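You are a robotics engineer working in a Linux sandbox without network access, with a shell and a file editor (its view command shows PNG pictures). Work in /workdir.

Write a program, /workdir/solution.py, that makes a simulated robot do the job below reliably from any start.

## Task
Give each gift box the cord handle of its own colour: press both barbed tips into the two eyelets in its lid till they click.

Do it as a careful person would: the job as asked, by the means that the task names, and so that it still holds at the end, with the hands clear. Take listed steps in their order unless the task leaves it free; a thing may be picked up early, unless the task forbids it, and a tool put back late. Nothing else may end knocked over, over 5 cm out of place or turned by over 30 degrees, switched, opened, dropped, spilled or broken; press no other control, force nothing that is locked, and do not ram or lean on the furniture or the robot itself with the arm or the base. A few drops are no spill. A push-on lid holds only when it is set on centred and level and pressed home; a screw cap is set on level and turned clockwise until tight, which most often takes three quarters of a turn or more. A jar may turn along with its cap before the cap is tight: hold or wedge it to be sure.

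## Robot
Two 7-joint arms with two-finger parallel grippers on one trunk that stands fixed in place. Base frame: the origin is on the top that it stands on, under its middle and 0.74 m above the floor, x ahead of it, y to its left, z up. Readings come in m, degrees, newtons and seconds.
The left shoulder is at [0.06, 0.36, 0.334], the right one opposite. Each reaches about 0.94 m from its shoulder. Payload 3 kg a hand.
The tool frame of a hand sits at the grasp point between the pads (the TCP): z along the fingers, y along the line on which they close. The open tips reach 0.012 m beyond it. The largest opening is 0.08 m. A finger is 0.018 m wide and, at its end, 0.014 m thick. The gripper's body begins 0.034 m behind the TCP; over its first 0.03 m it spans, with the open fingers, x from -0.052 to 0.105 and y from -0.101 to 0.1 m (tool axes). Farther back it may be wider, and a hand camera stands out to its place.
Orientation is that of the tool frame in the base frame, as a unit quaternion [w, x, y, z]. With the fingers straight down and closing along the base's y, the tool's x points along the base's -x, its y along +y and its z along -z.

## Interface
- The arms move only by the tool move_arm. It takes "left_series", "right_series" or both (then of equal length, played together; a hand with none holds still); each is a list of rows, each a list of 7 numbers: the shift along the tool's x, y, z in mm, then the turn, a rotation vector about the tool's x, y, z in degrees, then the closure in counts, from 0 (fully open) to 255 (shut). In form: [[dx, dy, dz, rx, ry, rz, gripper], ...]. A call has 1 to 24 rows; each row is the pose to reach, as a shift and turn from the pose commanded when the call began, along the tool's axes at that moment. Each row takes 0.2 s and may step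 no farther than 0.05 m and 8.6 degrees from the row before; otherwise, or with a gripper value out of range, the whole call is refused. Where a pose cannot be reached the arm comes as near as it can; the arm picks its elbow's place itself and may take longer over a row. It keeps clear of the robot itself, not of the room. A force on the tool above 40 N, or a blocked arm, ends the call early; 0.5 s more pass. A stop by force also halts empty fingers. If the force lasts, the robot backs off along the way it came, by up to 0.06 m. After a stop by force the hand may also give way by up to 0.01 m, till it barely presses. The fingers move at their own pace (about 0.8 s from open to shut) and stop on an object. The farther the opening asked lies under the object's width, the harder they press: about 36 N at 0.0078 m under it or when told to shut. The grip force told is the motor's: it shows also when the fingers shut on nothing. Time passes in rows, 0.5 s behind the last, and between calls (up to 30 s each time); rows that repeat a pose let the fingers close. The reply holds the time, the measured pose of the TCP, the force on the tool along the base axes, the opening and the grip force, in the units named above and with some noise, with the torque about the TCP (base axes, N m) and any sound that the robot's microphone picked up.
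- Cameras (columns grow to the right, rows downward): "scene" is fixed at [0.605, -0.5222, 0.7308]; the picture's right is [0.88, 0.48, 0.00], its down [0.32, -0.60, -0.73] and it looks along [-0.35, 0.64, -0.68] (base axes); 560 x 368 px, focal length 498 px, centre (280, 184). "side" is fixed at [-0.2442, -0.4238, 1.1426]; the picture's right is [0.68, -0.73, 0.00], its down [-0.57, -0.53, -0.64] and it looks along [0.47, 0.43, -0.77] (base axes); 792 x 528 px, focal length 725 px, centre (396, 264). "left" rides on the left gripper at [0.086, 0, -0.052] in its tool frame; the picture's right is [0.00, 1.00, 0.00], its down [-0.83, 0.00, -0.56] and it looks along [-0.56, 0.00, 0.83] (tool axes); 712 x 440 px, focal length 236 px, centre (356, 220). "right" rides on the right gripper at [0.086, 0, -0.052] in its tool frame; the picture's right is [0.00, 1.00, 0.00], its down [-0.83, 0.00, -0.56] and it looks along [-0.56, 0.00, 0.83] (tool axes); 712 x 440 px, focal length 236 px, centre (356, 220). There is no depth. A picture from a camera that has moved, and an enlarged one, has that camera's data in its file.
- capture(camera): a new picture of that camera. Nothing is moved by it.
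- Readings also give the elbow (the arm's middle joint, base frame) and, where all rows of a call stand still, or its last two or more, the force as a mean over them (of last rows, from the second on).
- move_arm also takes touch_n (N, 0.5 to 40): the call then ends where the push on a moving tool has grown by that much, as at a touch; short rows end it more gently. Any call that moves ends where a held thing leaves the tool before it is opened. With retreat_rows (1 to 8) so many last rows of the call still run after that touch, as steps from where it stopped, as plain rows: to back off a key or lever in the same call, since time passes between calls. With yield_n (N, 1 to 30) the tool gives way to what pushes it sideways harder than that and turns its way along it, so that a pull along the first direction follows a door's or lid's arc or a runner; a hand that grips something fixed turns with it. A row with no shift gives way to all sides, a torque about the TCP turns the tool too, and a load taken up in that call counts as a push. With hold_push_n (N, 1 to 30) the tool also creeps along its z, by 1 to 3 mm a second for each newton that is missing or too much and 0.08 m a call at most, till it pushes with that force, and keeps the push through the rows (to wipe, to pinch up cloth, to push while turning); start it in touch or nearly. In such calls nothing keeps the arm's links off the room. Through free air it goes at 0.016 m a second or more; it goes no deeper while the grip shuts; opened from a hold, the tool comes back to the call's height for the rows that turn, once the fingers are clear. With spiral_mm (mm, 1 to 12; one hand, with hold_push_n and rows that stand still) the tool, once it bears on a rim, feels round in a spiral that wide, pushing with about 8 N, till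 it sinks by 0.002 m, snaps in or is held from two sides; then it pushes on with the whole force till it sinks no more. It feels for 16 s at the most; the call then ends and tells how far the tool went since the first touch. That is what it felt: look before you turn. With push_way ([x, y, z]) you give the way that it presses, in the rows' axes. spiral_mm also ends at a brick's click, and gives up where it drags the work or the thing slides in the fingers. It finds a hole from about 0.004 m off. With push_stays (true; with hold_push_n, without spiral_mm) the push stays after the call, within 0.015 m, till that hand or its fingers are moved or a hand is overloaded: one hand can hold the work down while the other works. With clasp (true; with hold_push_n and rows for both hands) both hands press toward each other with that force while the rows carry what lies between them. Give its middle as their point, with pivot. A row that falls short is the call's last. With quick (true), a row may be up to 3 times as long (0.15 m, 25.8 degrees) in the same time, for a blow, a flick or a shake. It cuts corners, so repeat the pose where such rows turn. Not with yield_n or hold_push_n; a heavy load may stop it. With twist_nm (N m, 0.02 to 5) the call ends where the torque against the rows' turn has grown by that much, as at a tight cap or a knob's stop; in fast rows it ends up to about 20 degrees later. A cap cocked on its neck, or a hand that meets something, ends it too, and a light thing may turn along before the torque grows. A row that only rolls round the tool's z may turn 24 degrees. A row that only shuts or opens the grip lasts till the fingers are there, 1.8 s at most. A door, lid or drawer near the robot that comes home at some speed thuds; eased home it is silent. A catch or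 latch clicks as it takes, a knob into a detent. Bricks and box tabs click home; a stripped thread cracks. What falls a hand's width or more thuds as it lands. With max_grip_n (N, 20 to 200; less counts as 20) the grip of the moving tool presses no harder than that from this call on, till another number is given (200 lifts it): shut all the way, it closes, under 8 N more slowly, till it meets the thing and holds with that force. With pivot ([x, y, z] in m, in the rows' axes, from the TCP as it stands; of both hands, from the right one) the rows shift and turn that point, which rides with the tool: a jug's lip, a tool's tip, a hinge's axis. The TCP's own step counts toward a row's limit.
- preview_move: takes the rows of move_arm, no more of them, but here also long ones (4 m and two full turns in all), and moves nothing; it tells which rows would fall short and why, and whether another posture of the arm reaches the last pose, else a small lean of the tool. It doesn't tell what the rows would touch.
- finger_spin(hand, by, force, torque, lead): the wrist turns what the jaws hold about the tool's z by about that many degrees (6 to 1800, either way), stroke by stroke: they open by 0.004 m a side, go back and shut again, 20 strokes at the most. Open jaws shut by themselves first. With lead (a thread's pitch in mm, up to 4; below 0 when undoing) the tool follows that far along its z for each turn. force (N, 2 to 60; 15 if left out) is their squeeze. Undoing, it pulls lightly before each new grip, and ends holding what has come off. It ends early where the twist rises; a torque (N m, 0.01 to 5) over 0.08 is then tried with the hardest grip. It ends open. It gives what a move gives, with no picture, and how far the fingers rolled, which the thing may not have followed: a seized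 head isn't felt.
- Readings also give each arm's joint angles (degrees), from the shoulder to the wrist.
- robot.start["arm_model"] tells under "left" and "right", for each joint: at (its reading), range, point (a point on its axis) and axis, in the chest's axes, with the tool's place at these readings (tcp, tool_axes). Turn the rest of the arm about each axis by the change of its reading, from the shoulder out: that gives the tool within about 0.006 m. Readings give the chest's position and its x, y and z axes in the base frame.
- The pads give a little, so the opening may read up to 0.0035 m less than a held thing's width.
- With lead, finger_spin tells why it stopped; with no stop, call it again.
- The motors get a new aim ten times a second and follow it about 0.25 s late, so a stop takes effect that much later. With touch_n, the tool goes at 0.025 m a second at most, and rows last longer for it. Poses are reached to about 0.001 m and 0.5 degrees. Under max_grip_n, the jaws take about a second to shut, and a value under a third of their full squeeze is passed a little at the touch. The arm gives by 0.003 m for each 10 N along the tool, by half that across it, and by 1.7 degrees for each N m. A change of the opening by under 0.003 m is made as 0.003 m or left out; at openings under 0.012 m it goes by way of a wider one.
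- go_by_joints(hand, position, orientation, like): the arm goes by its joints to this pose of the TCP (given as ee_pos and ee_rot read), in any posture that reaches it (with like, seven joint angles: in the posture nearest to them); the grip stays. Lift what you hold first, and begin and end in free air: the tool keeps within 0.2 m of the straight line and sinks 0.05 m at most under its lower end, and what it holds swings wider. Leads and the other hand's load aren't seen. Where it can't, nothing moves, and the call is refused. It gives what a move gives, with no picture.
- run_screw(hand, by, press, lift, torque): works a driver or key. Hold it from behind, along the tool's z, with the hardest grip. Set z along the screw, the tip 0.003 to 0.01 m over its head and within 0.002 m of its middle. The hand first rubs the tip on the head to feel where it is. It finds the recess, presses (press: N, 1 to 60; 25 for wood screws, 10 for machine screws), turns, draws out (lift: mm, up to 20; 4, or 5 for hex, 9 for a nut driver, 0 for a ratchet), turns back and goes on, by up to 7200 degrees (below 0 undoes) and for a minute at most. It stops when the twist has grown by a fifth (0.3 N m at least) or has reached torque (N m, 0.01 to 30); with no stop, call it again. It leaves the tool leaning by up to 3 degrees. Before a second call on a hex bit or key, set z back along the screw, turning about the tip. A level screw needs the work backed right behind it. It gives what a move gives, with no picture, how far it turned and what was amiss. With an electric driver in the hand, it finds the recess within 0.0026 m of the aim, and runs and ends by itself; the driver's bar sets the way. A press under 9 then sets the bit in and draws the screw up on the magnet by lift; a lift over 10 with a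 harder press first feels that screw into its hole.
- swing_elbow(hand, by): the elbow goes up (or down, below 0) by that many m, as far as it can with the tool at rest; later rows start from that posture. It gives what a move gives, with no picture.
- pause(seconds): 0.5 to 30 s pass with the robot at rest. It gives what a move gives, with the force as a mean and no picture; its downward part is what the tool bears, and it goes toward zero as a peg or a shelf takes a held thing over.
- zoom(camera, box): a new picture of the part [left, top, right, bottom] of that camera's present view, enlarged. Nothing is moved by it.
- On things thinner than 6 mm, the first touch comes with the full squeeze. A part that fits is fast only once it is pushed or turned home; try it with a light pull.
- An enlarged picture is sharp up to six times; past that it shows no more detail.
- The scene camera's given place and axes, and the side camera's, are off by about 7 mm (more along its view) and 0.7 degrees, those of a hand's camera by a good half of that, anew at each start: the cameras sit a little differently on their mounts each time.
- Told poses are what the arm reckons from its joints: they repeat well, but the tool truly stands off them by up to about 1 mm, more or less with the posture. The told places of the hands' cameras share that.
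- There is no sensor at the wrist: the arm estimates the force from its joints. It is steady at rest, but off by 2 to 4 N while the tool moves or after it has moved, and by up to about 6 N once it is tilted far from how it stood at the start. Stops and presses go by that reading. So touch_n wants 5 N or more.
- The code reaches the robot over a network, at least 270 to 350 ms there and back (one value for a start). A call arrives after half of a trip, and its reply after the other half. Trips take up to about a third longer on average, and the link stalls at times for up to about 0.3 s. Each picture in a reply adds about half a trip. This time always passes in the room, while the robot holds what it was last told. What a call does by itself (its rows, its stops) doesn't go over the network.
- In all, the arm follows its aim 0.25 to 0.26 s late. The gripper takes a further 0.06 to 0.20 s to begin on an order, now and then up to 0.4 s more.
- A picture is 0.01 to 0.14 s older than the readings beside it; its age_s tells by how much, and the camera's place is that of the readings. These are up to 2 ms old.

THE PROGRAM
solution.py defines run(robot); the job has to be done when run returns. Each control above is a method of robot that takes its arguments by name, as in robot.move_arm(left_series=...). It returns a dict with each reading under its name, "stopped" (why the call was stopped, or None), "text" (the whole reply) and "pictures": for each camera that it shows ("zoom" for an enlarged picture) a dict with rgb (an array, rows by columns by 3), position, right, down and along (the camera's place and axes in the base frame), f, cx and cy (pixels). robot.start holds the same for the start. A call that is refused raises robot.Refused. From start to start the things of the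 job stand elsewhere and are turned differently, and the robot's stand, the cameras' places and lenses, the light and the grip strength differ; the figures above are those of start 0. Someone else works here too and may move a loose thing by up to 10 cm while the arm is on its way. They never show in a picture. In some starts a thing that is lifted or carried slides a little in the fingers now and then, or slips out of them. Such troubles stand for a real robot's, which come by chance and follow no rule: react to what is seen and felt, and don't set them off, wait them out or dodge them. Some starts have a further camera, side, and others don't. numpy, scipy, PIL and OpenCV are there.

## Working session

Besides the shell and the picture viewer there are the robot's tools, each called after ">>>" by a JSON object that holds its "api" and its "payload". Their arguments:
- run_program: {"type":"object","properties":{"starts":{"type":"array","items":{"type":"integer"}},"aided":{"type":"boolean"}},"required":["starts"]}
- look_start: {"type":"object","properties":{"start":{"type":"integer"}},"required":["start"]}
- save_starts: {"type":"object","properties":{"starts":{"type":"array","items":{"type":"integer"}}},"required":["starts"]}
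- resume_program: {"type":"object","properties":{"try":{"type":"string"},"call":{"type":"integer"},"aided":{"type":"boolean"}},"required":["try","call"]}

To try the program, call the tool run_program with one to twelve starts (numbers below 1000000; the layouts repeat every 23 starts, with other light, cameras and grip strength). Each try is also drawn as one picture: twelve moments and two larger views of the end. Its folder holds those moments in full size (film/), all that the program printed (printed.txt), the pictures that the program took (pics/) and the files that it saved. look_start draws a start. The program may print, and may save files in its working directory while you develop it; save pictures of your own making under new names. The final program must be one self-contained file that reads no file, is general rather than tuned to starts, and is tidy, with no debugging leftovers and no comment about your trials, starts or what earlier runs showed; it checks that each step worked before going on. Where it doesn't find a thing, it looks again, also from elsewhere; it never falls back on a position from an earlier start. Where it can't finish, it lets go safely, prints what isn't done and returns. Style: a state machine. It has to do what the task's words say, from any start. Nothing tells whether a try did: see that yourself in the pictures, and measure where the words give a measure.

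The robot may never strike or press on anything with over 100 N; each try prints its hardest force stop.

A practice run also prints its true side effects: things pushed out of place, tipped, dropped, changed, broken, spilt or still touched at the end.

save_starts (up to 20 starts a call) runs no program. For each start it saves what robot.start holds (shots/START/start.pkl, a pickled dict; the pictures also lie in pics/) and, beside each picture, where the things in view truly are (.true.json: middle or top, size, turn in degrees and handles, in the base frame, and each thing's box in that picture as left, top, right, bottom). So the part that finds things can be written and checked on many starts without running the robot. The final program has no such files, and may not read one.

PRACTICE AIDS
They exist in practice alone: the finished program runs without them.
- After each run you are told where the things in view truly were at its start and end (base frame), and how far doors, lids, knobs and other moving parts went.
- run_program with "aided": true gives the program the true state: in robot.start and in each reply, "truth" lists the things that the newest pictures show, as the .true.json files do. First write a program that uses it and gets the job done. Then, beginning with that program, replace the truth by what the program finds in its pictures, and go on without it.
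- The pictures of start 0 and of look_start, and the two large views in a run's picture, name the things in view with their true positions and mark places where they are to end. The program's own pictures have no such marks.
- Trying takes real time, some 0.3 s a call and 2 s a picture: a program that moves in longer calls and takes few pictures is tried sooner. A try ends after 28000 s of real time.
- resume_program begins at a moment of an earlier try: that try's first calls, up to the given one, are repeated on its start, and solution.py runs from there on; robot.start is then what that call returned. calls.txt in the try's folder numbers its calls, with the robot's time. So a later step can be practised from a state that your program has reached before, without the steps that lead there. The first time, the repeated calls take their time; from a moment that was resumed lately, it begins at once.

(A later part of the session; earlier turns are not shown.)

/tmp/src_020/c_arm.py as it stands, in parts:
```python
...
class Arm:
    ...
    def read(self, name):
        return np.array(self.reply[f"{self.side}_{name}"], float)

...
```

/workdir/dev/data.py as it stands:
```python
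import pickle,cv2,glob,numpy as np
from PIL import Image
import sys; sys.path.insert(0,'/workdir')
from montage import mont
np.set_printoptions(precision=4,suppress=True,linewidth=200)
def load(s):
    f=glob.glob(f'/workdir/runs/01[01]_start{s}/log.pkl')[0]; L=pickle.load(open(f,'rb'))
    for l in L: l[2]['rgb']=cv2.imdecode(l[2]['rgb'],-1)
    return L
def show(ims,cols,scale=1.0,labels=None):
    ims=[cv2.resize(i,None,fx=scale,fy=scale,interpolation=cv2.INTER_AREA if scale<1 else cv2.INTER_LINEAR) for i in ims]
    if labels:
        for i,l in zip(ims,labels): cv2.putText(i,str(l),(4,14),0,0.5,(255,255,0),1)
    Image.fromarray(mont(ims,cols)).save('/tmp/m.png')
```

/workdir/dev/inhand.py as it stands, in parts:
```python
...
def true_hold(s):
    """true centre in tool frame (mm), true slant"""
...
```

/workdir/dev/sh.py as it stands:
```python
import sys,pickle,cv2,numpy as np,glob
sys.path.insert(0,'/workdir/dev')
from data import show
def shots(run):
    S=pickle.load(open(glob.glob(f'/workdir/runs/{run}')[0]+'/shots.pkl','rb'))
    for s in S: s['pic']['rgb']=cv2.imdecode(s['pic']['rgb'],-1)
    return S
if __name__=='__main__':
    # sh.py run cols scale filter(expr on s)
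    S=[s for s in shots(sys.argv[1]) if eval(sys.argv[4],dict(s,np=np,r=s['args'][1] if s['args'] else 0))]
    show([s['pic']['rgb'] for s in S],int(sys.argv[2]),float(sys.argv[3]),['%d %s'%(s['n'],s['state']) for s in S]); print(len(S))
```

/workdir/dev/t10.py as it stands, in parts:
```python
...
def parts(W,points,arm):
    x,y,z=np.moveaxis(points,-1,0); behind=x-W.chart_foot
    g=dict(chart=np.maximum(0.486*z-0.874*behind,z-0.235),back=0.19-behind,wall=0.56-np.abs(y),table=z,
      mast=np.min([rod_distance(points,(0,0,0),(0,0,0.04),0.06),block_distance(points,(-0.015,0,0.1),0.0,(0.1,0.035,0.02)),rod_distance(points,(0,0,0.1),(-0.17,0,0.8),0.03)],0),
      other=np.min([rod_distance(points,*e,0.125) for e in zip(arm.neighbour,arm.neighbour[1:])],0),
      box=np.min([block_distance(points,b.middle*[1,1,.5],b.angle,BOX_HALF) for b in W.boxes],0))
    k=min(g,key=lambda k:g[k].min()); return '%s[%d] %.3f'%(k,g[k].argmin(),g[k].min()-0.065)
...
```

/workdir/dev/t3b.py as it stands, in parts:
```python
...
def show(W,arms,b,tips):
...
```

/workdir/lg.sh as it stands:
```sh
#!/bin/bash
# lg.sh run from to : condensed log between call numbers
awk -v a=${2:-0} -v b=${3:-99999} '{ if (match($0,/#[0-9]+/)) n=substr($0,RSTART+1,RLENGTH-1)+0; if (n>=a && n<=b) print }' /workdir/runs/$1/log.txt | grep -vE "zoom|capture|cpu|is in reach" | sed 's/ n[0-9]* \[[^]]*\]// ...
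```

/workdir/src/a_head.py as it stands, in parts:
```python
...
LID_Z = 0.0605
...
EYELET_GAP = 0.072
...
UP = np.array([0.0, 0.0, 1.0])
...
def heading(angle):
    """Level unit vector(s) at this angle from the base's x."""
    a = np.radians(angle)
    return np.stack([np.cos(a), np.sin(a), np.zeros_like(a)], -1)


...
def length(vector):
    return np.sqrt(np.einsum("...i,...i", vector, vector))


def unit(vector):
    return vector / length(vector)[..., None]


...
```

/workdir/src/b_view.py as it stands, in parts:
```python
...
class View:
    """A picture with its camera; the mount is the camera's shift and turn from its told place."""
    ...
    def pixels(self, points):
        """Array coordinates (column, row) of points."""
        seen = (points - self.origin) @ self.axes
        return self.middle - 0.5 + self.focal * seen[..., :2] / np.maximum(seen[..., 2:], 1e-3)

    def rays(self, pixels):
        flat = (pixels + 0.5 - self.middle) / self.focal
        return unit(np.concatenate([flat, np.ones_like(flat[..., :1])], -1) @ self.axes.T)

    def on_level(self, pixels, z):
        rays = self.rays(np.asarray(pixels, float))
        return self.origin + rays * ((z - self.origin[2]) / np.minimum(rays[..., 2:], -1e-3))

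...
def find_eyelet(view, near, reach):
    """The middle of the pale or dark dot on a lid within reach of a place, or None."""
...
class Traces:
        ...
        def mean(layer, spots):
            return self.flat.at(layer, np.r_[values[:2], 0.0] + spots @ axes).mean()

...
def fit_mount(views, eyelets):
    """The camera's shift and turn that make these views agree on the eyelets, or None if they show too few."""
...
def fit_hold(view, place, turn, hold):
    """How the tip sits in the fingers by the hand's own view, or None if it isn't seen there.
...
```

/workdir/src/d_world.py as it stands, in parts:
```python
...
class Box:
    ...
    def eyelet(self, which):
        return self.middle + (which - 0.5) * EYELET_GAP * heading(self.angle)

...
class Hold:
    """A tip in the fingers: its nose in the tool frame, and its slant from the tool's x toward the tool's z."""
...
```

```bash
cd /workdir && grep -n "heard" runs/021_start34/log.txt | cut -c1-60,200-; ./lg.sh 021_start34 338 352 150;  ./lg.sh 021_start34 466 505 150
```

```text
251:    #142 226.9 move_arm l n2 [  2.2  -0.    2.1   0.    
343:    #191 304.4 move_arm l n2 [  2.5  -0.1   1.6   0.    
413:    #229 369.7 move_arm l n2 [  2.3  -0.    1.9   0.    
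504:    #277 440.1 move_arm l n2 [  2.2   0.1   2.    0.    
739:    #401 615.8 move_arm r n2 [  2.3  -0.2   1.9   0.    
 #338 527.9 move_arm r -> [0.4263 0.1793 0.0966] F [0.3 2.3 0.5] w 0.0114 q [ 46. 40. 9. 126. -2. -32. -7.]
 hold [16.2187 -0.54 28.3715] 42.8 -> [16.3457 -1.05 28.5261] 42.8
press @527.9 #339
 #340 530.5 move_arm r -> [0.4258 0.1796 0.0907] F [-1.1 1.5 1.4] w 0.0114 q [ 44. 41. 12. 126. -0. -33. -10.]
 #341 531.7 move_arm r -> [0.4263 0.1796 0.089 ] F [-0.4 0.8 0.8] w 0.0114 q [ 46. 41. 10. 125. -2. -33. -8.]
 #342 533.0 move_arm r -> [0.4263 0.1796 0.0888] F [-1.3 0.5 4.4] w 0.0114 q [ 44. 42. 11. 125. -0. -33. -10.]
 #343 534.2 move_arm r -> [0.4264 0.1797 0.0888] F [-1.7 -0.6 8. ] w 0.0114 q [ 44. 42. 11. 125. -0. -33. -10.]
 #344 535.2 move_arm r -> [0.4264 0.1797 0.0888] F [-1.7 -0.5 8.1] w 0.0114 q [ 44. 42. 11. 125. -0. -33. -10.]
 #345 536.4 move_arm r -> [0.4266 0.1797 0.0922] F [-0.4 1.1 0.3] w 0.0114 q [ 44. 41. 11. 126. -0. -32. -10.]
reseat @536.4 #345
 #346 538.0 move_arm r -> [0.4265 0.1796 0.0921] F [-0.4 1.2 0.3] w 0.0183 q [ 44. 41. 11. 126. -0. -32. -10.]
 hold [16.3457 -1.05 28.5261] 42.8 -> None
 #348 540.4 move_arm r -> [0.427 0.1797 0.0875] F [0.1 1.8 1. ] w 0.0183 q [ 46. 41. 9. 125. -2. -32. -8.]
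 #349 542.2 move_arm r -> [0.4266 0.1799 0.0876] F [0.2 2.1 1.9] w 0.0000 q [ 46. 41. 9. 125. -2. -32. -8.]
let_go @542.2 #349
 #350 544.1 move_arm r -> [0.4266 0.1799 0.0876] F [0.2 2.2 1.7] w 0.0279 q [ 46. 41. 9. 125. -2. -32. -8.]
 #351 546.1 move_arm r -> [0.4045 0.1419 0.1538] F [0.9 2.1 0.8] w 0.0279 q [ 43. 27. 11. 138. -3. -31. -6.]
 #352 547.3 move_arm r -> [0.4044 0.1418 0.2 ] F [-0.7 0.7 -0.1] w 0.0279 q [ 41. 20. 13. 140. -5. -25. -4.]
survey @547.3 #352
 #467 720.0 move_arm r -> [0.4277 0.1789 0.1189] F [-0.7 0.6 2.6] w 0.0111 q [ -10. 63. 65. 120. -147. 40. 101.]
 boxes -70 [0.4511 0.2174] 62.2 [0 1] m11; -16 [0.4592 0.0313] 85.2 [1 1] m1; 123 [ 0.447 -0.1219] 99.7 [1 1] m3
line_up @720.0 #467
 hold [18.899 -0.8175 25.6545] 36.0 -> [17.2368 -1.1024 26.6557] 36.0
 boxes -70 [0.4511 0.2174] 62.2 [0 1] m11; -16 [0.4592 0.0313] 85.2 [1 1] m1; 123 [ 0.447 -0.1219] 99.7 [1 1] m3
aim @720.0 #469
 #470 723.2 move_arm r -> [0.426 0.1775 0.0945] F [0.4 1.8 1.5] w 0.0111 q [ -11. 69. 65. 119. -151. 42. 99.]
 hold [17.2368 -1.1024 26.6557] 36.0 -> [17.5768 -0.5924 27.072 ] 36.0
press @723.2 #471
 #472 725.7 move_arm r -> [0.4256 0.1775 0.0883] F [-0.1 1.2 1.7] w 0.0111 q [ -10. 69. 65. 119. -152. 42. 100.]
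 #473 727.0 move_arm r -> [0.4257 0.1776 0.0863] F [0.2 1.6 1.7] w 0.0111 q [ -10. 70. 64. 119. -152. 42. 100.]
 #474 728.2 move_arm r -> [0.4258 0.1776 0.0861] F [0. 1.2 6.4] w 0.0111 q [ -10. 70. 64. 119. -152. 42. 100.]
 #475 729.5 move_arm r -> [0.4257 0.1775 0.086 ] F [-0.2 -0.4 14.2] w 0.0111 q [ -10. 70. 64. 119. -153. 43. 100.]
 #476 730.7 move_arm r -> [0.4258 0.1775 0.0859] F [ 0.2 -1.2 21.9] w 0.0111 q [ -10. 70. 64. 119. -153. 43. 100.]
 #477 731.9 move_arm r -> [0.4261 0.1772 0.0858] F [ 1.3 0.3 28.3] w 0.0111 q [ -11. 70. 64. 119. -154. 43. 101.]
 #478 733.4 move_arm r -> [0.4256 0.177 0.086 ] F [2.4 3.1 3.9] w 0.0111 q [ -10. 70. 64. 119. -152. 42. 100.]
reseat @733.4 #478
 #479 735.0 move_arm r -> [0.4257 0.177 0.0846] F [0.3 2.3 0.8] w 0.0180 q [ -10. 70. 64. 119. -152. 42. 100.]
 hold [17.5768 -0.5924 27.072 ] 36.0 -> None
 #481 737.3 move_arm r -> [0.4268 0.1768 0.0834] F [-0.4 2.2 1.2] w 0.0180 q [ -10. 70. 64. 118. -152. 42. 100.]
 #482 739.1 move_arm r -> [0.4266 0.177 0.0836] F [-0.2 1.7 1.3] w 0.0114 q [ -10. 70. 64. 119. -152. 42. 100.]
press @739.1 #482
 #483 740.4 move_arm r -> [0.4263 0.1769 0.0821] F [ 0.1 -0.4 12. ] w 0.0114 q [ -10. 70. 64. 119. -152. 42. 100.]
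 #484 741.6 move_arm r -> [0.4262 0.1769 0.082 ] F [-0.1 -1.1 16.4] w 0.0114 q [ -10. 70. 64. 119. -153. 43. 100.]
 #485 742.8 move_arm r -> [0.426 0.1769 0.082 ] F [ 0.8 -1.9 21.7] w 0.0114 q [ -10. 70. 64. 119. -153. 43. 100.]
 #486 744.1 move_arm r -> [0.4259 0.1769 0.0819] F [-0.5 -2.4 28.9] w 0.0114 q [ -10. 70. 64. 119. -154. 43. 100.]
 #487 745.3 move_arm r -> [0.4262 0.177 0.0821] F [-0.8 1.2 4.5] w 0.0114 q [ -10. 70. 64. 119. -152. 42. 100.]
reseat @745.3 #487
 #488 746.9 move_arm r -> [0.4263 0.1768 0.0807] F [0.2 1.3 1.5] w 0.0183 q [ -10. 70. 64. 118. -153. 42. 100.]
 hold [17.5768 -0.5924 27.072 ] 36.0 -> None
 #490 749.3 move_arm r -> [0.4265 0.1766 0.0839] F [0.6 2.3 0.4] w 0.0183 q [ -10. 70. 64. 119. -152. 43. 100.]
 #491 751.0 move_arm r -> [0.4272 0.1765 0.0839] F [-0.8 2.6 1. ] w 0.0114 q [ -10. 70. 64. 119. -152. 43. 100.]
press @751.0 #491
 #492 752.2 move_arm r -> [0.427 0.1764 0.0836] F [-0.2 -0.7 16.5] w 0.0114 q [ -10. 70. 64. 119. -153. 43. 100.]
 #493 753.4 move_arm r -> [0.427 0.1764 0.0836] F [-0.1 -0.9 19.1] w 0.0114 q [ -10. 70. 64. 119. -153. 43. 100.]
 #494 754.7 move_arm r -> [0.4269 0.1763 0.0835] F [ 0. -1.9 24.1] w 0.0114 q [ -10. 70. 64. 119. -153. 43. 100.]
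 #495 756.0 move_arm r -> [0.4271 0.1765 0.0837] F [-0.1 2. 4.1] w 0.0114 q [ -10. 70. 64. 119. -152. 43. 100.]
reseat @756.0 #495
 #496 757.6 move_arm r -> [0.4271 0.1764 0.0826] F [-0.9 1.8 1.4] w 0.0183 q [ -10. 70. 64. 119. -152. 43. 100.]
 hold [17.5768 -0.5924 27.072 ] 36.0 -> None
 #498 759.9 move_arm r -> [0.4263 0.1768 0.0835] F [-1.1 1.7 0.4] w 0.0183 q [ -10. 69. 64. 118. -151. 42. 99.]
 #499 761.7 move_arm r -> [0.4263 0.1768 0.0834] F [-1.2 1.8 0.4] w 0.0027 q [ -10. 70. 64. 118. -151. 42. 99.]
let_go @761.7 #499
 #500 763.5 move_arm r -> [0.4263 0.1769 0.0834] F [-1.1 1.8 0.5] w 0.0276 q [ -10. 70. 64. 118. -151. 42. 99.]
 #501 765.6 move_arm r -> [0.3943 0.1394 0.1442] F [0.5 2. 0.5] w 0.0276 q [ -20. 61. 72. 131. -146. 43. 100.]
 #502 767.0 move_arm r -> [0.3949 0.1399 0.1998] F [-1.2 1.1 0.6] w 0.0276 q [ -24. 55. 78. 132. -137. 41. 96.]
survey @767.0 #502
 #503 769.9 go_by_joints r -> [0.5395 0.0129 0.5542] F [ 1.2 1.7 -1.7] w 0.0276 q [ 6. -6. 43. 107. -61. 65. 69.]
 #504 772.7 go_by_joints r -> [0.3634 0.0002 0.4215] F [ 0.2 -0.5 1.2] w 0.0276 q [ 39. -7. 4. 112. 14. 90. 42.]
```

```bash
cd /workdir && python dev/sh.py 021_start34 3 0.6 "n in (46,47,48,50,51,53,302,304,307)"
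```

```text
9
```

View /tmp/m.png

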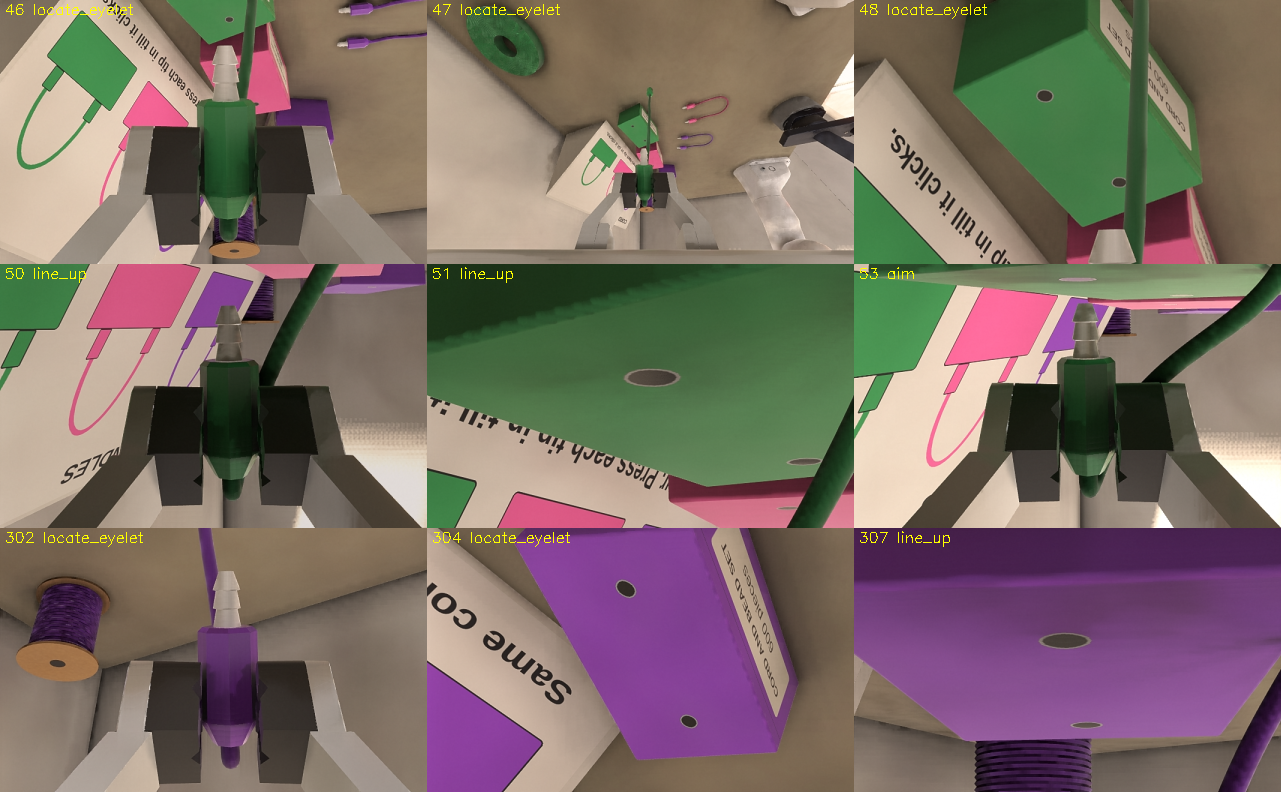

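```bash
cd /workdir && cat > dev/cal.py <<'E'
import sys,glob; sys.path.insert(0,'/workdir/dev')
from sh import *
for f in('a_head','b_view','c_arm','d_world'): exec(open(f'/workdir/src/{f}.py').read())
np.set_printoptions(precision=1,suppress=True,linewidth=200)
def true_eyelets(s):
    o=[]
    for t in s['truth']:
        if 'gift' in t['name']: o+=[np.r_[t['centre'][:2],LID_Z]+k*0.036*heading(t['yaw']) for k in(-1,1)]
    return np.array(o)
def true_mount(S,side):
    sight=[]
    for s in S:
        if s['side']==side and s['state'] in('calibrate',):
            E=true_eyelets(s); v=View(s['pic'],np.zeros(6))
            for e in E:
                p=find_eyelet(v,e,0.018)
                if p is not None: sight.append((s['pic'],v.pixels(p),e,s['n']))
    f=lambda m: np.concatenate([(View(p,m).on_level(px,LID_Z)-e)[:2]/0.0005 for p,px,e,n in sight]+[m/0.01])
    m=np.zeros(6)
    for sc in(10,1): r=least_squares(f,m,loss='cauchy',f_scale=sc,x_scale=0.001); m=r.x
    return m,sight,r.fun[:-6].reshape(-1,2)*0.5
if __name__=='__main__':
  for run in sys.argv[1:]:
    S=shots(run)
    for side in('right','left'):
        m,sight,res=true_mount(S,side)
        est=[s['mount'] for s in S if s['side']==side and s['state']!='calibrate' and s['state']!='find_boxes']
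        print(run,side[0],'true',m*1000,'est-true',(est[-1]-m)*1000 if est else None,'n',[sum(x[3]==n for x in sight) for n in sorted({x[3] for x in sight})],'bad',(length(res)>2).sum())
E
export OMP_NUM_THREADS=1; python dev/cal.py $(ls runs | grep ^021) & python dev/cal.py $(ls runs | grep ^020) > /tmp/o2; wait; cat /tmp/o2
```

```text
021_start23 r true [-0.2  0.3 -2.6  3.6 -4.5  3.9] est-true [-0.2  0.2 -0.4  0.5  0.   1. ] n [4, 6, 4, 6, 5] bad 0
021_start23 l true [-2.6  1.1 -4.4  3.2  3.7 -1.3] est-true [-1.1 -0.3 -0.4  0.4  0.1  0.4] n [4, 6, 4, 6, 5] bad 0
021_start24 r true [ 0.3  1.4  2.2 -1.2 -1.9 -4.9] est-true [ 0.4  0.4  0.2 -0.  -0.2  0.6] n [4, 6, 5, 6, 4] bad 0
021_start24 l true [ 2.1  1.1 -2.   9.  -2.8  0.9] est-true [ 0.9 -0.6  0.2  0.7  0.6 -3.2] n [4, 6, 5, 6, 4] bad 0
021_start25 r true [-1.  -0.7 -2.7  3.9 -6.  -0.2] est-true [-0.1 -0.4  0.2 -0.3  0.4 -1.1] n [4, 6, 4, 6, 5] bad 0
021_start25 l true [-0.2 -0.9  7.5  2.   1.9 -1.1] est-true [-0.4 -1.4 -0.5 -0.   0.  -1.7] n [4, 6, 4, 6, 5] bad 0
021_start26 r true [-1.3 -4.1  7.7 -8.5 -3.5 -1.8] est-true [ 0.7 -0.  -0.3  1.3  0.5 -3.9] n [4, 6, 3, 6, 4] bad 1
021_start26 l true [-2.8 -2.5  1.4  0.4 -2.   9.1] est-true [-0.2 -0.6 -0.6 -1.1 -0.8 -2.8] n [4, 6, 3, 6, 6] bad 1
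021_start27 r true [-2.6 -1.5  4.4 -0.3  2.5  5.1] est-true [-0.6 -0.2 -0.1 -1.  -0.5  1.4] n [4, 6, 4, 6, 4] bad 0
021_start27 l true [-2.3 -0.8  7.6  0.9 -5.4  7.3] est-true [ 0.1  0.2  0.2 -0.4 -1.1 -2.2] n [4, 6, 5, 6, 5] bad 0
021_start28 r true [-0.4  1.  10.6 -0.3 -0.2 -5.5] est-true [ 0.4 -0.4  0.2 -0.3 -2.4  4.6] n [6, 6, 5, 6, 4] bad 0
021_start28 l true [ 0.4  1.7  5.   4.6 -6.9 -4.9] est-true [-0.7  0.3  0.6 -0.5 -2.1  1.9] n [6, 6, 5, 6, 4] bad 0
021_start29 r true [-1.4 -0.3 -2.3 -1.4  2.8 -8.3] est-true [ 0.2  0.8  0.7  0.1 -0.6 -0.5] n [4, 6, 3, 6, 6] bad 0
021_start29 l true [-3.8  1.2 -6.6 -1.3 -0.1 -0.9] est-true [ 0.4  0.1 -0.2  0.  -0.  -1.2] n [4, 6, 4, 6, 6] bad 0
021_start30 r true [ 0.6 -1.7  5.5 -2.2  0.8  1.7] est-true [-0.6  0.  -0.6 -0.2 -0.3  1.7] n [6, 6, 6, 6, 5] bad 0
021_start30 l true [ 1.1 -1.5 -3.9  2.6 -2.7  3.6] est-true [-0.8  0.5 -0.2 -1.5  0.3 -0.3] n [6, 6, 6, 6, 5] bad 0
021_start32 r true [ 3.8  3.1 -0.8 -5.1 -5.3  5.6] est-true [ 0.1  0.1 -0.  -0.3 -0.3  0. ] n [4, 6, 3, 6, 5] bad 0
021_start32 l true [  4.8   1.8   2.6 -12.7   5.2  -2.8] est-true [ 0.6 -0.6 -0.2  0.1 -0.  -2.3] n [4, 6, 3, 6, 5] bad 0
021_start33 r true [ 4.   2.3  3.9 -8.3  9.6 -5.3] est-true [-0.6 -0.   0.1 -0.1 -0.7  2.9] n [4, 6, 5, 6, 4] bad 0
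021_start33 l true [ 0.6 -1.6  0.3 12.4 -7.5  1.1] est-true [-0.4  0.5  0.5 -0.6 -0.3  0.9] n [6, 6, 5, 6, 4] bad 0
021_start34 r true [ -0.3  -0.9  -2.5  -9.2 -14.4   8.6] est-true [-0.6  1.5 -0.4  6.6 -0.3 18.1] n [4, 6, 4, 6, 4] bad 4
021_start34 l true [ 1.   4.5  2.7  5.7 10.4  0.2] est-true [ 1.2 -0.   0.2 -1.6  0.4 -0.3] n [4, 6, 4, 6, 4] bad 1
021_start77 r true [ 2.3  0.2  5.9  1.  -3.1  1.7] est-true [ 0.5  0.3 -0.   0.8 -0.6  0.4] n [4, 6, 4, 6, 5] bad 0
021_start77 l true [ 1.1 -0.9  1.4  5.4  3.7 -4.5] est-true [ 0.2 -0.4 -0.2 -0.2 -1.   0.2] n [4, 6, 4, 6, 6] bad 0
020_start1 r true [-2.2 -0.5 -2.5 -4.4  4.7 12.7] est-true None n [4, 6, 5, 6, 4] bad 0
020_start1 l true [-0.2  3.5  2.5  4.2  3.2  4.9] est-true [ 1.9 -0.1  0.2 -1.4 -0.3 -1.4] n [4, 6, 5, 6, 4] bad 4
020_start10 r true [-3.3  0.9  3.1  1.7 -6.5  1. ] est-true [ 0.   0.3 -0.3  0.7  0.  -1.8] n [4, 6, 4, 6, 4] bad 0
020_start10 l true [ 1.5 -2.4 -6.8  4.4 -6.7  6. ] est-true [-0.4 -0.6  0.1  0.3 -0.4 -2.5] n [6, 6, 5, 6, 4] bad 0
020_start11 r true [-1.3  3.1  4.2 -6.1  0.4 -1.9] est-true [-0.2 -0.1 -0.2  0.4 -1.2  0.6] n [4, 6, 4, 6, 4] bad 0
020_start11 l true [-2.   3.9  2.3 -0.9  1.5  1.2] est-true [-0.3  0.3 -0.1 -0.8 -0.6  1.1] n [4, 6, 4, 6, 4] bad 0
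020_start2 r true [ 1.6  0.1 -4.1  1.7  3.3  1.4] est-true [-0.7 -0.3  0.2 -0.1  0.2  0.5] n [4, 6, 4, 6, 5] bad 0
020_start2 l true [-0.5  1.8 -1.3 -7.5  5.2  4.6] est-true [ 0.1 -0.4 -0.1 -0.4 -1.9 -3.6] n [4, 6, 4, 6, 5] bad 0
020_start3 r true [ 0.9 -3.1 -1.1  4.2 -0.4  2.6] est-true [ 0.5  0.7 -0.3  0.7  0.6 -2.8] n [4, 6, 4, 6, 4] bad 0
020_start3 l true [ 2.   1.8 -6.5 -2.5 -3.  -0.8] est-true [ 0.9 -0.6 -0.4 -0.2  0.2 -2. ] n [4, 6, 4, 6, 4] bad 0
020_start31 r true [-2.4 -6.1  3.3 -5.6  5.4  1.1] est-true [ 0.9  0.3 -0.3  1.1 -1.1  1.4] n [4, 6, 5, 6, 6] bad 0
020_start31 l true [-2.7 -0.8 -5.7 -4.  -4.5  4.2] est-true [ 0.4 -1.4 -0.5 -0.5 -0.3 -2.3] n [4, 6, 4, 6, 6] bad 2
020_start4 r true [-1.4  0.9  4.3  3.5 -6.2 -8.7] est-true [ 0.1 -0.2 -0.1 -0.2 -1.   0.3] n [4, 6, 4, 6, 4] bad 0
020_start4 l true [ 3.4 -1.7 -4.7  6.1 -4.5 -5.9] est-true [-0.4  0.4  0.4 -2.  -0.7 -1.3] n [4, 6, 6, 6, 4] bad 1
020_start5 r true [ 3.5  0.1 -4.4 -1.4  0.1  3.6] est-true [ 0.3 -0.   0.2 -0.1 -2.5  3.8] n [6, 6, 6, 6, 4] bad 0
020_start5 l true [-2.6  4.8 -0.1  2.6  2.6  3.2] est-true [ 1.5 -0.1  0.1 -0.5  0.5  0.5] n [6, 6, 4, 6, 4] bad 1
020_start6 r true [-0.3 -5.3  5.5  7.5 -3.4 -2.4] est-true [ 0.   0.   0.5  0.3  0.9 -0.1] n [4, 5, 4, 6, 6] bad 0
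020_start6 l true [ 0.3  0.9 -5.  -1.  -0.4 -2.1] est-true [-0.3  0.1  0.5  0.6 -1.2 -0.4] n [4, 6, 3, 6, 6] bad 0
020_start7 r true [ 1.9 -4.1 -3.7  5.6  2.3 -4.4] est-true [-0.   0.5  0.3 -0.3  0.5  1.1] n [6, 6, 6, 6, 5] bad 0
020_start7 l true [-1.2 -1.6 -5.3 -5.7  3.1  1.8] est-true [-0.2 -0.5 -0.7 -0.  -0.8  1.1] n [6, 6, 6, 6, 5] bad 0
020_start8 r true [-0.7  0.4  5.3  0.2  1.8 -1.1] est-true [ 0.4 -0.3 -0.2 -0.5 -0.5 -0.2] n [4, 6, 4, 6, 5] bad 0
020_start8 l true [-3.1  5.1 -1.5  7.4  0.8 13.8] est-true [-0.5  0.   0.2  0.9 -2.   2.9] n [4, 6, 4, 6, 5] bad 0
020_start9 r true [ -0.7  -2.3  -6.3  -7.   -1.5 -10. ] est-true [ 0.1  0.2 -0.1  2.3 -0.2  0. ] n [4, 6, 4, 6, 5] bad 1
020_start9 l true [-1.4 -0.1  2.2 11.2  0.2  1.9] est-true [ 0.  -0.2 -0.5 -1.2  0.6 -1.5] n [4, 6, 3, 6, 5] bad 0
```

```bash
cd /workdir && cat > /tmp/t.py <<'E'
import sys; sys.path.insert(0,'/workdir/dev')
from cal import *
S=shots('021_start34')
m,sight,res=true_mount(S,'right')
for (p,px,e,n),r in zip(sight,res): print(n,e*1000,px,r,'steep %.2f'%unit(View(p,m).origin-e)[2])
C=[s for s in S if s['side']=='right' and s['state']=='calibrate']
print([(b[1]*1000,b[2]) for b in C[0]['boxes']])
ims=[]
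for s in C:
    im=s['pic']['rgb'].copy()
    E=np.array([Box(*b).eyelet(k) for b in s['boxes'] for k in(0,1)])
    v=View(s['pic'],np.zeros(6))
    for e in E:
        p=find_eyelet(v,e,0.018)
        cv2.circle(im,tuple(np.round(v.pixels(e)).astype(int)),1,(255,255,255),-1)
        if p is not None: cv2.circle(im,tuple(np.round(v.pixels(p)).astype(int)),6,(255,255,0),1)
    ims.append(im)
show(ims,2,1.0)
E
python /tmp/t.py
```

```text
8 [462.5  64.9  60.5] [410.2 355.4] [-0.   0.9] steep 0.93
8 [457.5  -6.9  60.5] [356.8 352.5] [0.3 0.6] steep 0.94
8 [440.7 -87.5  60.5] [296.3 340.8] [-0.2  0.3] steep 0.94
8 [ 453.3 -158.5   60.5] [244.5 349.7] [-0.6 -0. ] steep 0.90
10 [462.5  64.9  60.5] [373.9 227.1] [ 0.4 -1.4] steep 0.62
10 [457.5  -6.9  60.5] [293.8 224.4] [ 0.9 -1.3] steep 0.61
10 [469.3 254.1  60.5] [578.3 230.2] [-0.  -4.1] steep 0.44
10 [436.7 189.9  60.5] [527.3 206.5] [ 0.5 -3.1] steep 0.55
10 [440.7 -87.5  60.5] [193.5 212. ] [ 0.2 -1.8] steep 0.55
10 [ 453.3 -158.5   60.5] [120.8 221.8] [-0.  -2.9] steep 0.45
12 [462.5  64.9  60.5] [358.  232.4] [-0.8 -0.2] steep 0.92
12 [457.5  -6.9  60.5] [323.7 181. ] [-0.7 -0.2] steep 0.97
12 [440.7 -87.5  60.5] [287. 105.] [-1.5 -0.2] steep 0.96
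12 [ 453.3 -158.5   60.5] [226.8  44.7] [-2.3  0.1] steep 0.87
14 [462.5  64.9  60.5] [376. 232.] [-0.8  0.4] steep 0.97
14 [457.5  -6.9  60.5] [293.5 227.3] [-0.5  0.3] steep 0.94
14 [469.3 254.1  60.5] [593.9 238.1] [-0.6 -0.1] steep 0.69
14 [436.7 189.9  60.5] [523.4 201.5] [-0.4 -0.1] steep 0.82
14 [440.7 -87.5  60.5] [198.9 208.4] [-1.1 -0.2] steep 0.82
14 [ 453.3 -158.5   60.5] [119.9 222.8] [-1.6 -0.8] steep 0.69
16 [462.5  64.9  60.5] [376. 214.] [ 0.  -0.3] steep 0.95
16 [457.5  -6.9  60.5] [338.8 257.6] [ 0.4 -0.6] steep 0.87
16 [469.3 254.1  60.5] [500.3  59.5] [-0.1 -1.6] steep 0.87
16 [436.7 189.9  60.5] [429.1 101.1] [ 0.4 -1. ] steep 0.96
[(array([447.4, 229.8,  60.5]), 63.92594518888593), (array([456. ,  37. ,  60.5]), 86.73780940967492), (array([ 443.7, -114.3,   60.5]), 100.11339235926638)]
```

View /tmp/m.png

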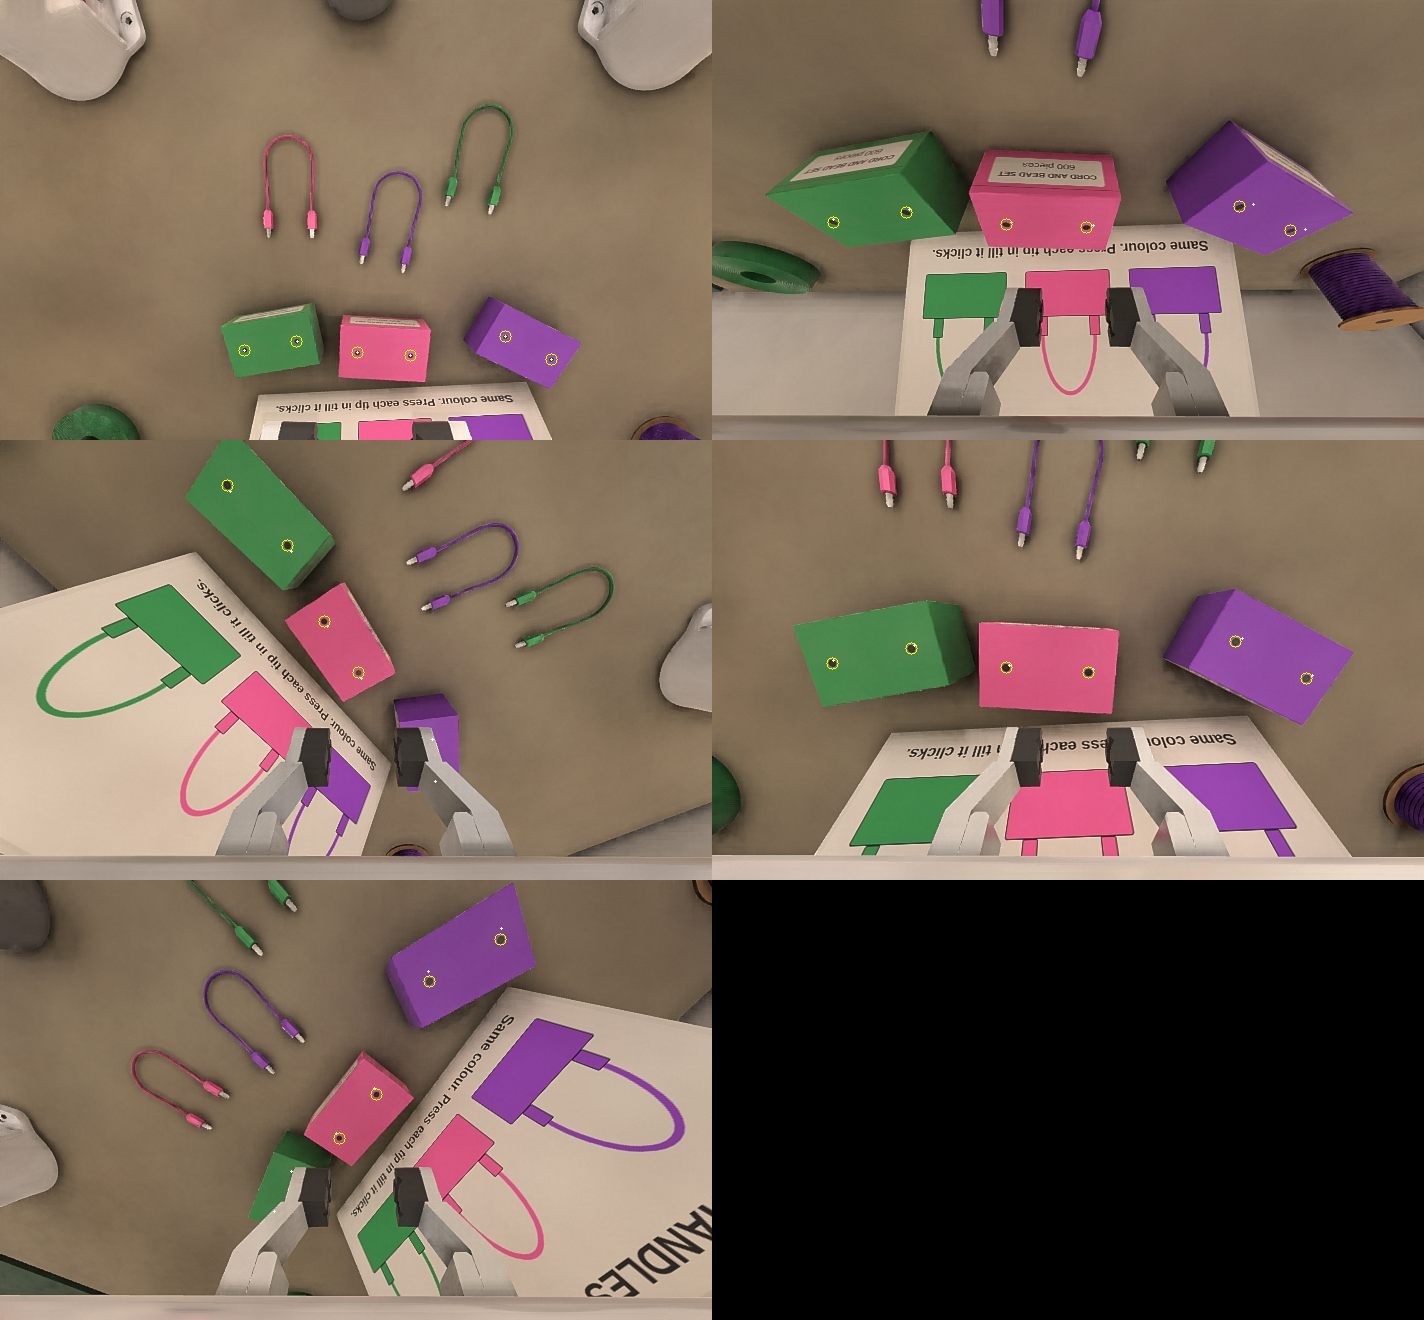

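```bash
cd /workdir && cat > /tmp/t.py <<'E'
import sys; sys.path.insert(0,'/workdir/dev')
from cal import *
S=shots('021_start34')
m,sight,res=true_mount(S,'right')
f=lambda m: np.concatenate([(View(p,m).on_level(px,LID_Z)-e)[:2]/0.0005 for p,px,e,n in sight]+[m/0.1])
r=least_squares(f,np.zeros(6),x_scale=0.001); print(r.x*1000,r.status,r.nfev); print((r.fun[:-6]*0.5).reshape(-1,2).T)
C=[s for s in S if s['side']=='right' and s['state']=='calibrate']
E=np.array([Box(*b).eyelet(k) for b in C[0]['boxes'] for k in(0,1)])
ls=least_squares
def spy(*a,**k):
    r=ls(*a,**k); print(r.status,r.nfev,r.cost,r.x[:6]*1000,np.median(np.abs(r.fun))); print(r.fun*0.3); return r
least_squares=spy
fit_mount([View(s['pic'],np.zeros(6)) for s in C],E)
for s in C: print(s['n'],s['pic'].get('age_s'),s['pic']['f'],(np.array(s['pic']['position'])-s['place'])@s['turn']*1000)
E
python /tmp/t.py; ./lg.sh 021_start34 5 18
```

```text
[ -0.7  -0.6  -2.8  -8.6 -11.9   9.7] 2 8
[[ 0.1  0.3 -0.3 -0.8  0.7  1.   0.7  0.9  0.2 -0.2 -0.9 -0.9 -1.7 -2.5 -0.6 -0.4 -0.2 -0.1 -1.1 -1.7  0.4  0.7  0.4  0.8]
 [ 1.7  1.3  1.   0.7 -1.2 -1.2 -2.8 -2.3 -1.7 -2.5  0.  -0.  -0.1  0.3  0.5  0.3  0.8  0.5 -0.1 -0.5 -0.2 -0.6 -1.1 -0.7]]
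8 0.018 347.1 [ 86.1   0.1 -53.1]
10 0.013 235.5 [ 85.9  -0.1 -52.7]
12 0.027 235.5 [ 86.5  -0.2 -52.4]
14 0.043 235.5 [ 86.7  -0.5 -52.6]
16 0.021 235.5 [ 86.1  -0.1 -52.6]
 #5 10.7 go_by_joints r -> [ 0.3628 -0.0006 0.4222] F [-0.6 0.5 0.9] w 0.0279 q [ 42. -7. 2. 112. 14. 90. 42.]
 boxes -70 [0.4474 0.2298] 63.9 [0 0] m0; -16 [0.456 0.037] 86.7 [0 0] m0; 123 [ 0.4437 -0.1143] 100.1 [0 0] m0
calibrate @10.7 #6
 #7 13.2 go_by_joints r -> [ 0.3628 -0.0006 0.4222] F [-0.7 0.5 1. ] w 0.0279 q [ 42. -7. 2. 112. 14. 90. 42.]
 #9 16.3 go_by_joints r -> [0.3947 0.0509 0.163 ] F [1.3 0.4 0.1] w 0.0279 q [ 53. 10. -2. 137. -27. 27. 75.]
 #11 19.8 go_by_joints r -> [0.438 0.0354 0.2431] F [ 0.7 -0.1 -1.5] w 0.0279 q [ 45. 14. 2. 112. -3. 69. -7.]
 #13 22.3 go_by_joints r -> [0.473 0.0511 0.1745] F [-1. -0.3 2.4] w 0.0279 q [ 42. 27. -2. 103. 18. 70. 31.]
 #15 25.1 go_by_joints r -> [0.4385 0.0666 0.2435] F [-0.4 1.7 0.4] w 0.0279 q [ 44. 9. 1. 122. 20. 48. 87.]
 #17 29.0 go_by_joints r -> [ 0.2987 -0.3597 0.6854] F [ 1.2 -0.6 0.2] w 0.0279 q [ 0. -40. 0. 100. -0. 120. 0.]
 #18 31.5 go_by_joints l -> [ 0.3629 -0.0008 0.4215] F [1.3 0.9 2.4] w 0.0282 q [ 42. -7. 1. 112. 14. 90. 42.]
```

```bash
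cd /workdir && cat > /tmp/t.py <<'E'
import sys; sys.path.insert(0,'/workdir/dev')
from cal import *
for run in sys.argv[1:]:
  S=shots(run)
  for side in('right','left'):
    m,sight,res=true_mount(S,side)
    ns=sorted({x[3] for x in sight}); Es=sorted({tuple(x[2]) for x in sight})
    def f(v,mode):
        m=v[:6]; out=[]
        for p,px,e,n in sight:
            V=View(p,m); 
            if 'f' in mode: V.focal=V.focal*(1+v[6])
            if 'v' in mode: V.origin=V.origin+v[7+3*ns.index(n):][:3]
            if 'e' in mode: e=e+np.r_[v[22+2*Es.index(tuple(e)):][:2],0]
            out.append((V.on_level(px,LID_Z)-e)[:2]/0.0003)
        return np.concatenate(out+[m/0.1,v[6:7]/0.1,v[7:22]/0.002,v[22:]/0.0006])
    for mode in('e','fe','ve'):
        r=least_squares(f,np.zeros(34),x_scale=0.001,args=(mode,)); print(run,side,mode,r.x[:7]*1000,'rms %.2f'%np.sqrt(np.mean((r.fun[:2*len(sight)]*0.3)**2)),r.x[7:22]*1000 if 'v' in mode else '')
E
python /tmp/t.py 021_start34 020_start1 021_start26 021_start25
```

```text
021_start34 right e [ -0.3  -0.3  -2.5  -5.9 -15.7  17.9  -0. ] rms 0.54 
021_start34 right fe [ -0.3  -0.4  -2.9  -6.1 -15.6  18.    2.4] rms 0.54 
021_start34 right ve [-1.9  1.4 -2.6 -1.9 -8.5 10.7  0. ] rms 0.11 [ 1.2 -1.6 -0.3 -1.3  2.  -0.2  0.8  0.1  0.1  0.1 -0.1 -0.5 -0.2  0.7  0. ]
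021_start34 left e [ 2.1  4.7  2.9  4.8 10.  -0.5 -0. ] rms 0.24 
021_start34 left fe [ 2.1  4.7  3.1  4.9 10.1 -0.6 -1.5] rms 0.24 
021_start34 left ve [ 1.   3.5  2.7  2.8 11.2 -0.6 -0. ] rms 0.02 [-0.4 -0.3 -0.1  0.4 -0.1  0.4 -1.3 -0.3 -0.  -0.3 -0.2  0.   0.4 -1.1  0. ]
020_start1 right e [-3.  -0.4 -2.2 -4.4  3.9 12.7 -0. ] rms 0.24 
020_start1 right fe [-3.  -0.4 -2.2 -4.4  3.8 12.7  0.2] rms 0.24 
020_start1 right ve [-1.8 -0.2 -2.1 -3.5  3.1 12.9 -0. ] rms 0.08 [-0.   0.2  0.  -0.6  0.1  0.   0.9  1.  -0.3  0.1  0.5 -0.2 -1.1  0.4  0.2]
020_start1 left e [ 1.8  3.6  2.8  3.5  1.9  3.4 -0. ] rms 0.25 
020_start1 left fe [1.8 3.6 2.8 3.5 1.9 3.4 0.2] rms 0.25 
020_start1 left ve [0.3 2.6 2.4 1.8 2.8 4.7 0. ] rms 0.05 [-0.3 -0.2  0.4  0.5 -0.4  0.3 -1.5 -0.5 -0.2 -0.4 -0.2 -0.1  0.8 -1.3  0. ]
021_start26 right e [-0.5 -4.5  7.3 -8.2 -3.7 -4.8 -0. ] rms 0.29 
021_start26 right fe [-0.5 -4.5  6.6 -8.4 -3.9 -4.5  5.1] rms 0.29 
021_start26 right ve [-0.5 -3.4  8.  -6.4 -5.2 -3.1 -0. ] rms 0.05 [ 0.3  0.3 -0.5 -0.5 -0.5 -0.4 -0.  -0.6 -0.1  0.3 -0.1  0.4  0.7 -0.1  0.2]
021_start26 left e [-3.1 -3.1  1.2 -0.7 -2.6  6.5 -0. ] rms 0.25 
021_start26 left fe [-3.1 -3.2  0.7 -1.1 -2.7  6.7  3.7] rms 0.25 
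021_start26 left ve [-1.9 -1.9  1.8  2.2 -5.2  8.   0. ] rms 0.15 [ 0.8  0.7 -0.2  0.1 -0.2 -0.4  0.8 -0.1 -0.4 -0.3  0.2  0.5 -0.4  0.5  0.5]
021_start25 right e [-1.1 -1.  -2.6  3.8 -5.7 -1.   0. ] rms 0.16 
021_start25 right fe [-1.1 -1.  -2.5  3.9 -5.7 -1.  -0.8] rms 0.16 
021_start25 right ve [-1.1 -0.5 -2.8  4.6 -5.8 -0.5 -0. ] rms 0.04 [ 0.1  0.   0.2  0.1 -0.1 -0.3  0.2 -0.4  0.2  0.3  0.3 -0.   0.1  0.1 -0. ]
021_start25 left e [-0.6 -1.6  7.3  3.3  2.4 -1.6  0. ] rms 0.26 
021_start25 left fe [-0.6 -1.6  7.5  3.5  2.4 -1.7 -1.6] rms 0.26 
021_start25 left ve [-0.1 -1.   7.4  2.7  1.1 -1.   0. ] rms 0.03 [ 0.3  0.2  0.5  1.  -0.2 -0.5  1.  -0.9 -0.   0.1  0.1  0.1  0.6  1.3  0.3]
```

```bash
cd /workdir && cat > dev/align.py <<'E'
"""collect what is needed to judge calibrations: sightings, and eyelet pixels of the views before each press"""
import sys; sys.path.insert(0,'/workdir/dev')
from cal import *
from inhand import true_hold
out=[]
for run in sys.argv[2:]:
    S=shots(run); rec=dict(run=run,cal={},press=[])
    lite=lambda p:{k:(v if k!='rgb' else None) for k,v in p.items()}
    for side in('right','left'):
        C=[s for s in S if s['side']==side and s['state']=='calibrate']
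        E=np.array([Box(*b).eyelet(k) for b in C[0]['boxes'] for k in(0,1)]); sg=[]
        for s in C:
            v=View(s['pic'],np.zeros(6)); seen={k:find_eyelet(v,e,0.018) for k,e in enumerate(E)}
            seen={k:v.pixels(p) for k,p in seen.items() if p is not None}
            sg.append((lite(s['pic']),list(seen),np.array(list(seen.values()))))
        rec['cal'][side]=(sg,E)
    for i,s in enumerate(S):
        if s['state']=='locate_eyelet' and s['args'] and s['args'][1]==0.06 and i+3<len(S) and S[i+3]['state']=='aim':
            near,aim=S[i+2],S[i+3]; th=true_hold(aim)
            if th is None: continue
            try: T=true_eyelets(near); e=T[np.argmin(length(T-near['args'][0]))]
            except Exception: continue
            px=[]
            for x in(s,near):
                v=View(x['pic'],x['mount']); p=find_eyelet(v,near['args'][0],0.006); px.append(None if p is None else (lite(x['pic']),v.pixels(p)))
            tn=aim['place']+aim['turn']@(th[0]/1000+0.018*heading(th[1])[[0,2,1]])
            h=fit_hold(View(aim['pic'],aim['mount']),aim['place'],aim['turn'],Hold(*aim['hold'])) or Hold(*aim['hold'])
            en=aim['place']+aim['turn']@h.nose
            rec['press'].append(dict(n=s['n'],side=s['side'],eyelet=e,px=px,true_nose=tn,nose=en,nose_px=(lite(aim['pic']),View(aim['pic'],aim['mount']).pixels(en)),mount=s['mount'],turn=aim['turn'],first=not any(sum(b[3]) for b in s['boxes'] if b[0]==s['hue'])))
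    out.append(rec)
pickle.dump(out,open(sys.argv[1],'wb'))
E
export OMP_NUM_THREADS=1; python dev/align.py /tmp/al1.pkl $(ls runs | grep ^021) & python dev/align.py /tmp/al2.pkl $(ls runs | grep ^020); wait
cat > dev/align2.py <<'E'
import sys; sys.path.insert(0,'/workdir/dev')
from cal import *
R=pickle.load(open('/tmp/al1.pkl','rb'))+pickle.load(open('/tmp/al2.pkl','rb'))
def fit(sightings,eyelets,sv,sm=(0.004,0.007),sr=0):
    n=len(sightings)
    def misses(v):
        mount,off,places=v[:6],v[6:6+3*n].reshape(-1,3),v[6+3*n:].reshape(-1,2); parts=[]
        for (pic,which,px),o in zip(sightings,off):
            V=View(pic,mount); V.origin=V.origin+o
            m=(V.on_level(px,LID_Z)[:,:2]-places[which]).ravel()/0.0003
            parts.append(m)
        gap=(length(places[1::2]-places[::2])-EYELET_GAP)/0.0002
        return np.concatenate(parts+[gap,mount/np.repeat(sm,3),off.ravel()/sv,(places-eyelets[:,:2]).ravel()/0.02])
    v=np.r_[np.zeros(6+3*n),eyelets[:,:2].ravel()]
    for sc in(10.,2.5): v=least_squares(misses,v,loss='cauchy',f_scale=sc,x_scale=0.001).x
    return v[:6]
def judge(name,get):
    E=[];lab=[]
    for r in R:
        M={side:get(r,side) for side in('right','left')}
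        for p in r['press']:
            m=M[p['side']] if M[p['side']] is not None else p['mount']
            if p['px'][0] is None: continue
            V=View(p['nose_px'][0],m); ray=V.rays(p['nose_px'][1]); nose=V.origin+ray*((p['nose']-V.origin)@ray)
            side=p['turn'][:,1]; ahead=np.cross(side,UP)
            row=[]
            for q in p['px']:
                if q is None: row+=[np.nan]*2; continue
                d=View(q[0],m).on_level(q[1],LID_Z)-p['eyelet']-(nose-p['true_nose']); row+=[d@ahead,d@side]
            E.append(np.r_[np.array(row)*1000,p['first']]); lab.append((r['run'],p['n']))
    E=np.array(E); F=E[:,4]>0
    print(name,len(E),'rms first',np.sqrt(np.nanmean(E[F,:4]**2,0)),'second',np.sqrt(np.nanmean(E[~F,:4]**2,0)),'mean',np.nanmean(E[:,:4],0),'worst along',np.sort(np.abs(E[:,0]))[-6:])
    return E,lab
if __name__=='__main__':
    np.set_printoptions(precision=2)
    judge('old',lambda r,s:None)
    for sv in(0.0003,0.0007,0.0015): judge('new %g'%sv,lambda r,s:fit(*r['cal'][s],sv))
E
python dev/align2.py
```

```text
old 145 rms first [1.46 0.95 2.34 0.59] second [1.25 0.56 2.24 1.12] mean [-0.23 -0.06 -0.42 -0.07] worst along [2.45 2.97 3.32 4.81 5.29 7.6 ]
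new 0.0003 145 rms first [1.39 0.8  2.64 0.56] second [1.29 0.52 2.46 1.12] mean [-0.2  -0.09 -0.4  -0.07] worst along [2.47 2.63 2.93 3.39 5.31 8.45]
new 0.0007 145 rms first [1.38 0.82 2.85 0.56] second [1.32 0.52 2.62 1.12] mean [-0.2  -0.07 -0.36 -0.07] worst along [2.76 2.79 3.02 3.43 4.83 8.33]
new 0.0015 145 rms first [1.37 0.85 3.19 0.56] second [1.41 0.52 2.95 1.12] mean [-0.21 -0.06 -0.31 -0.07] worst along [3.16 3.25 3.3  3.53 4.42 8.09]
```

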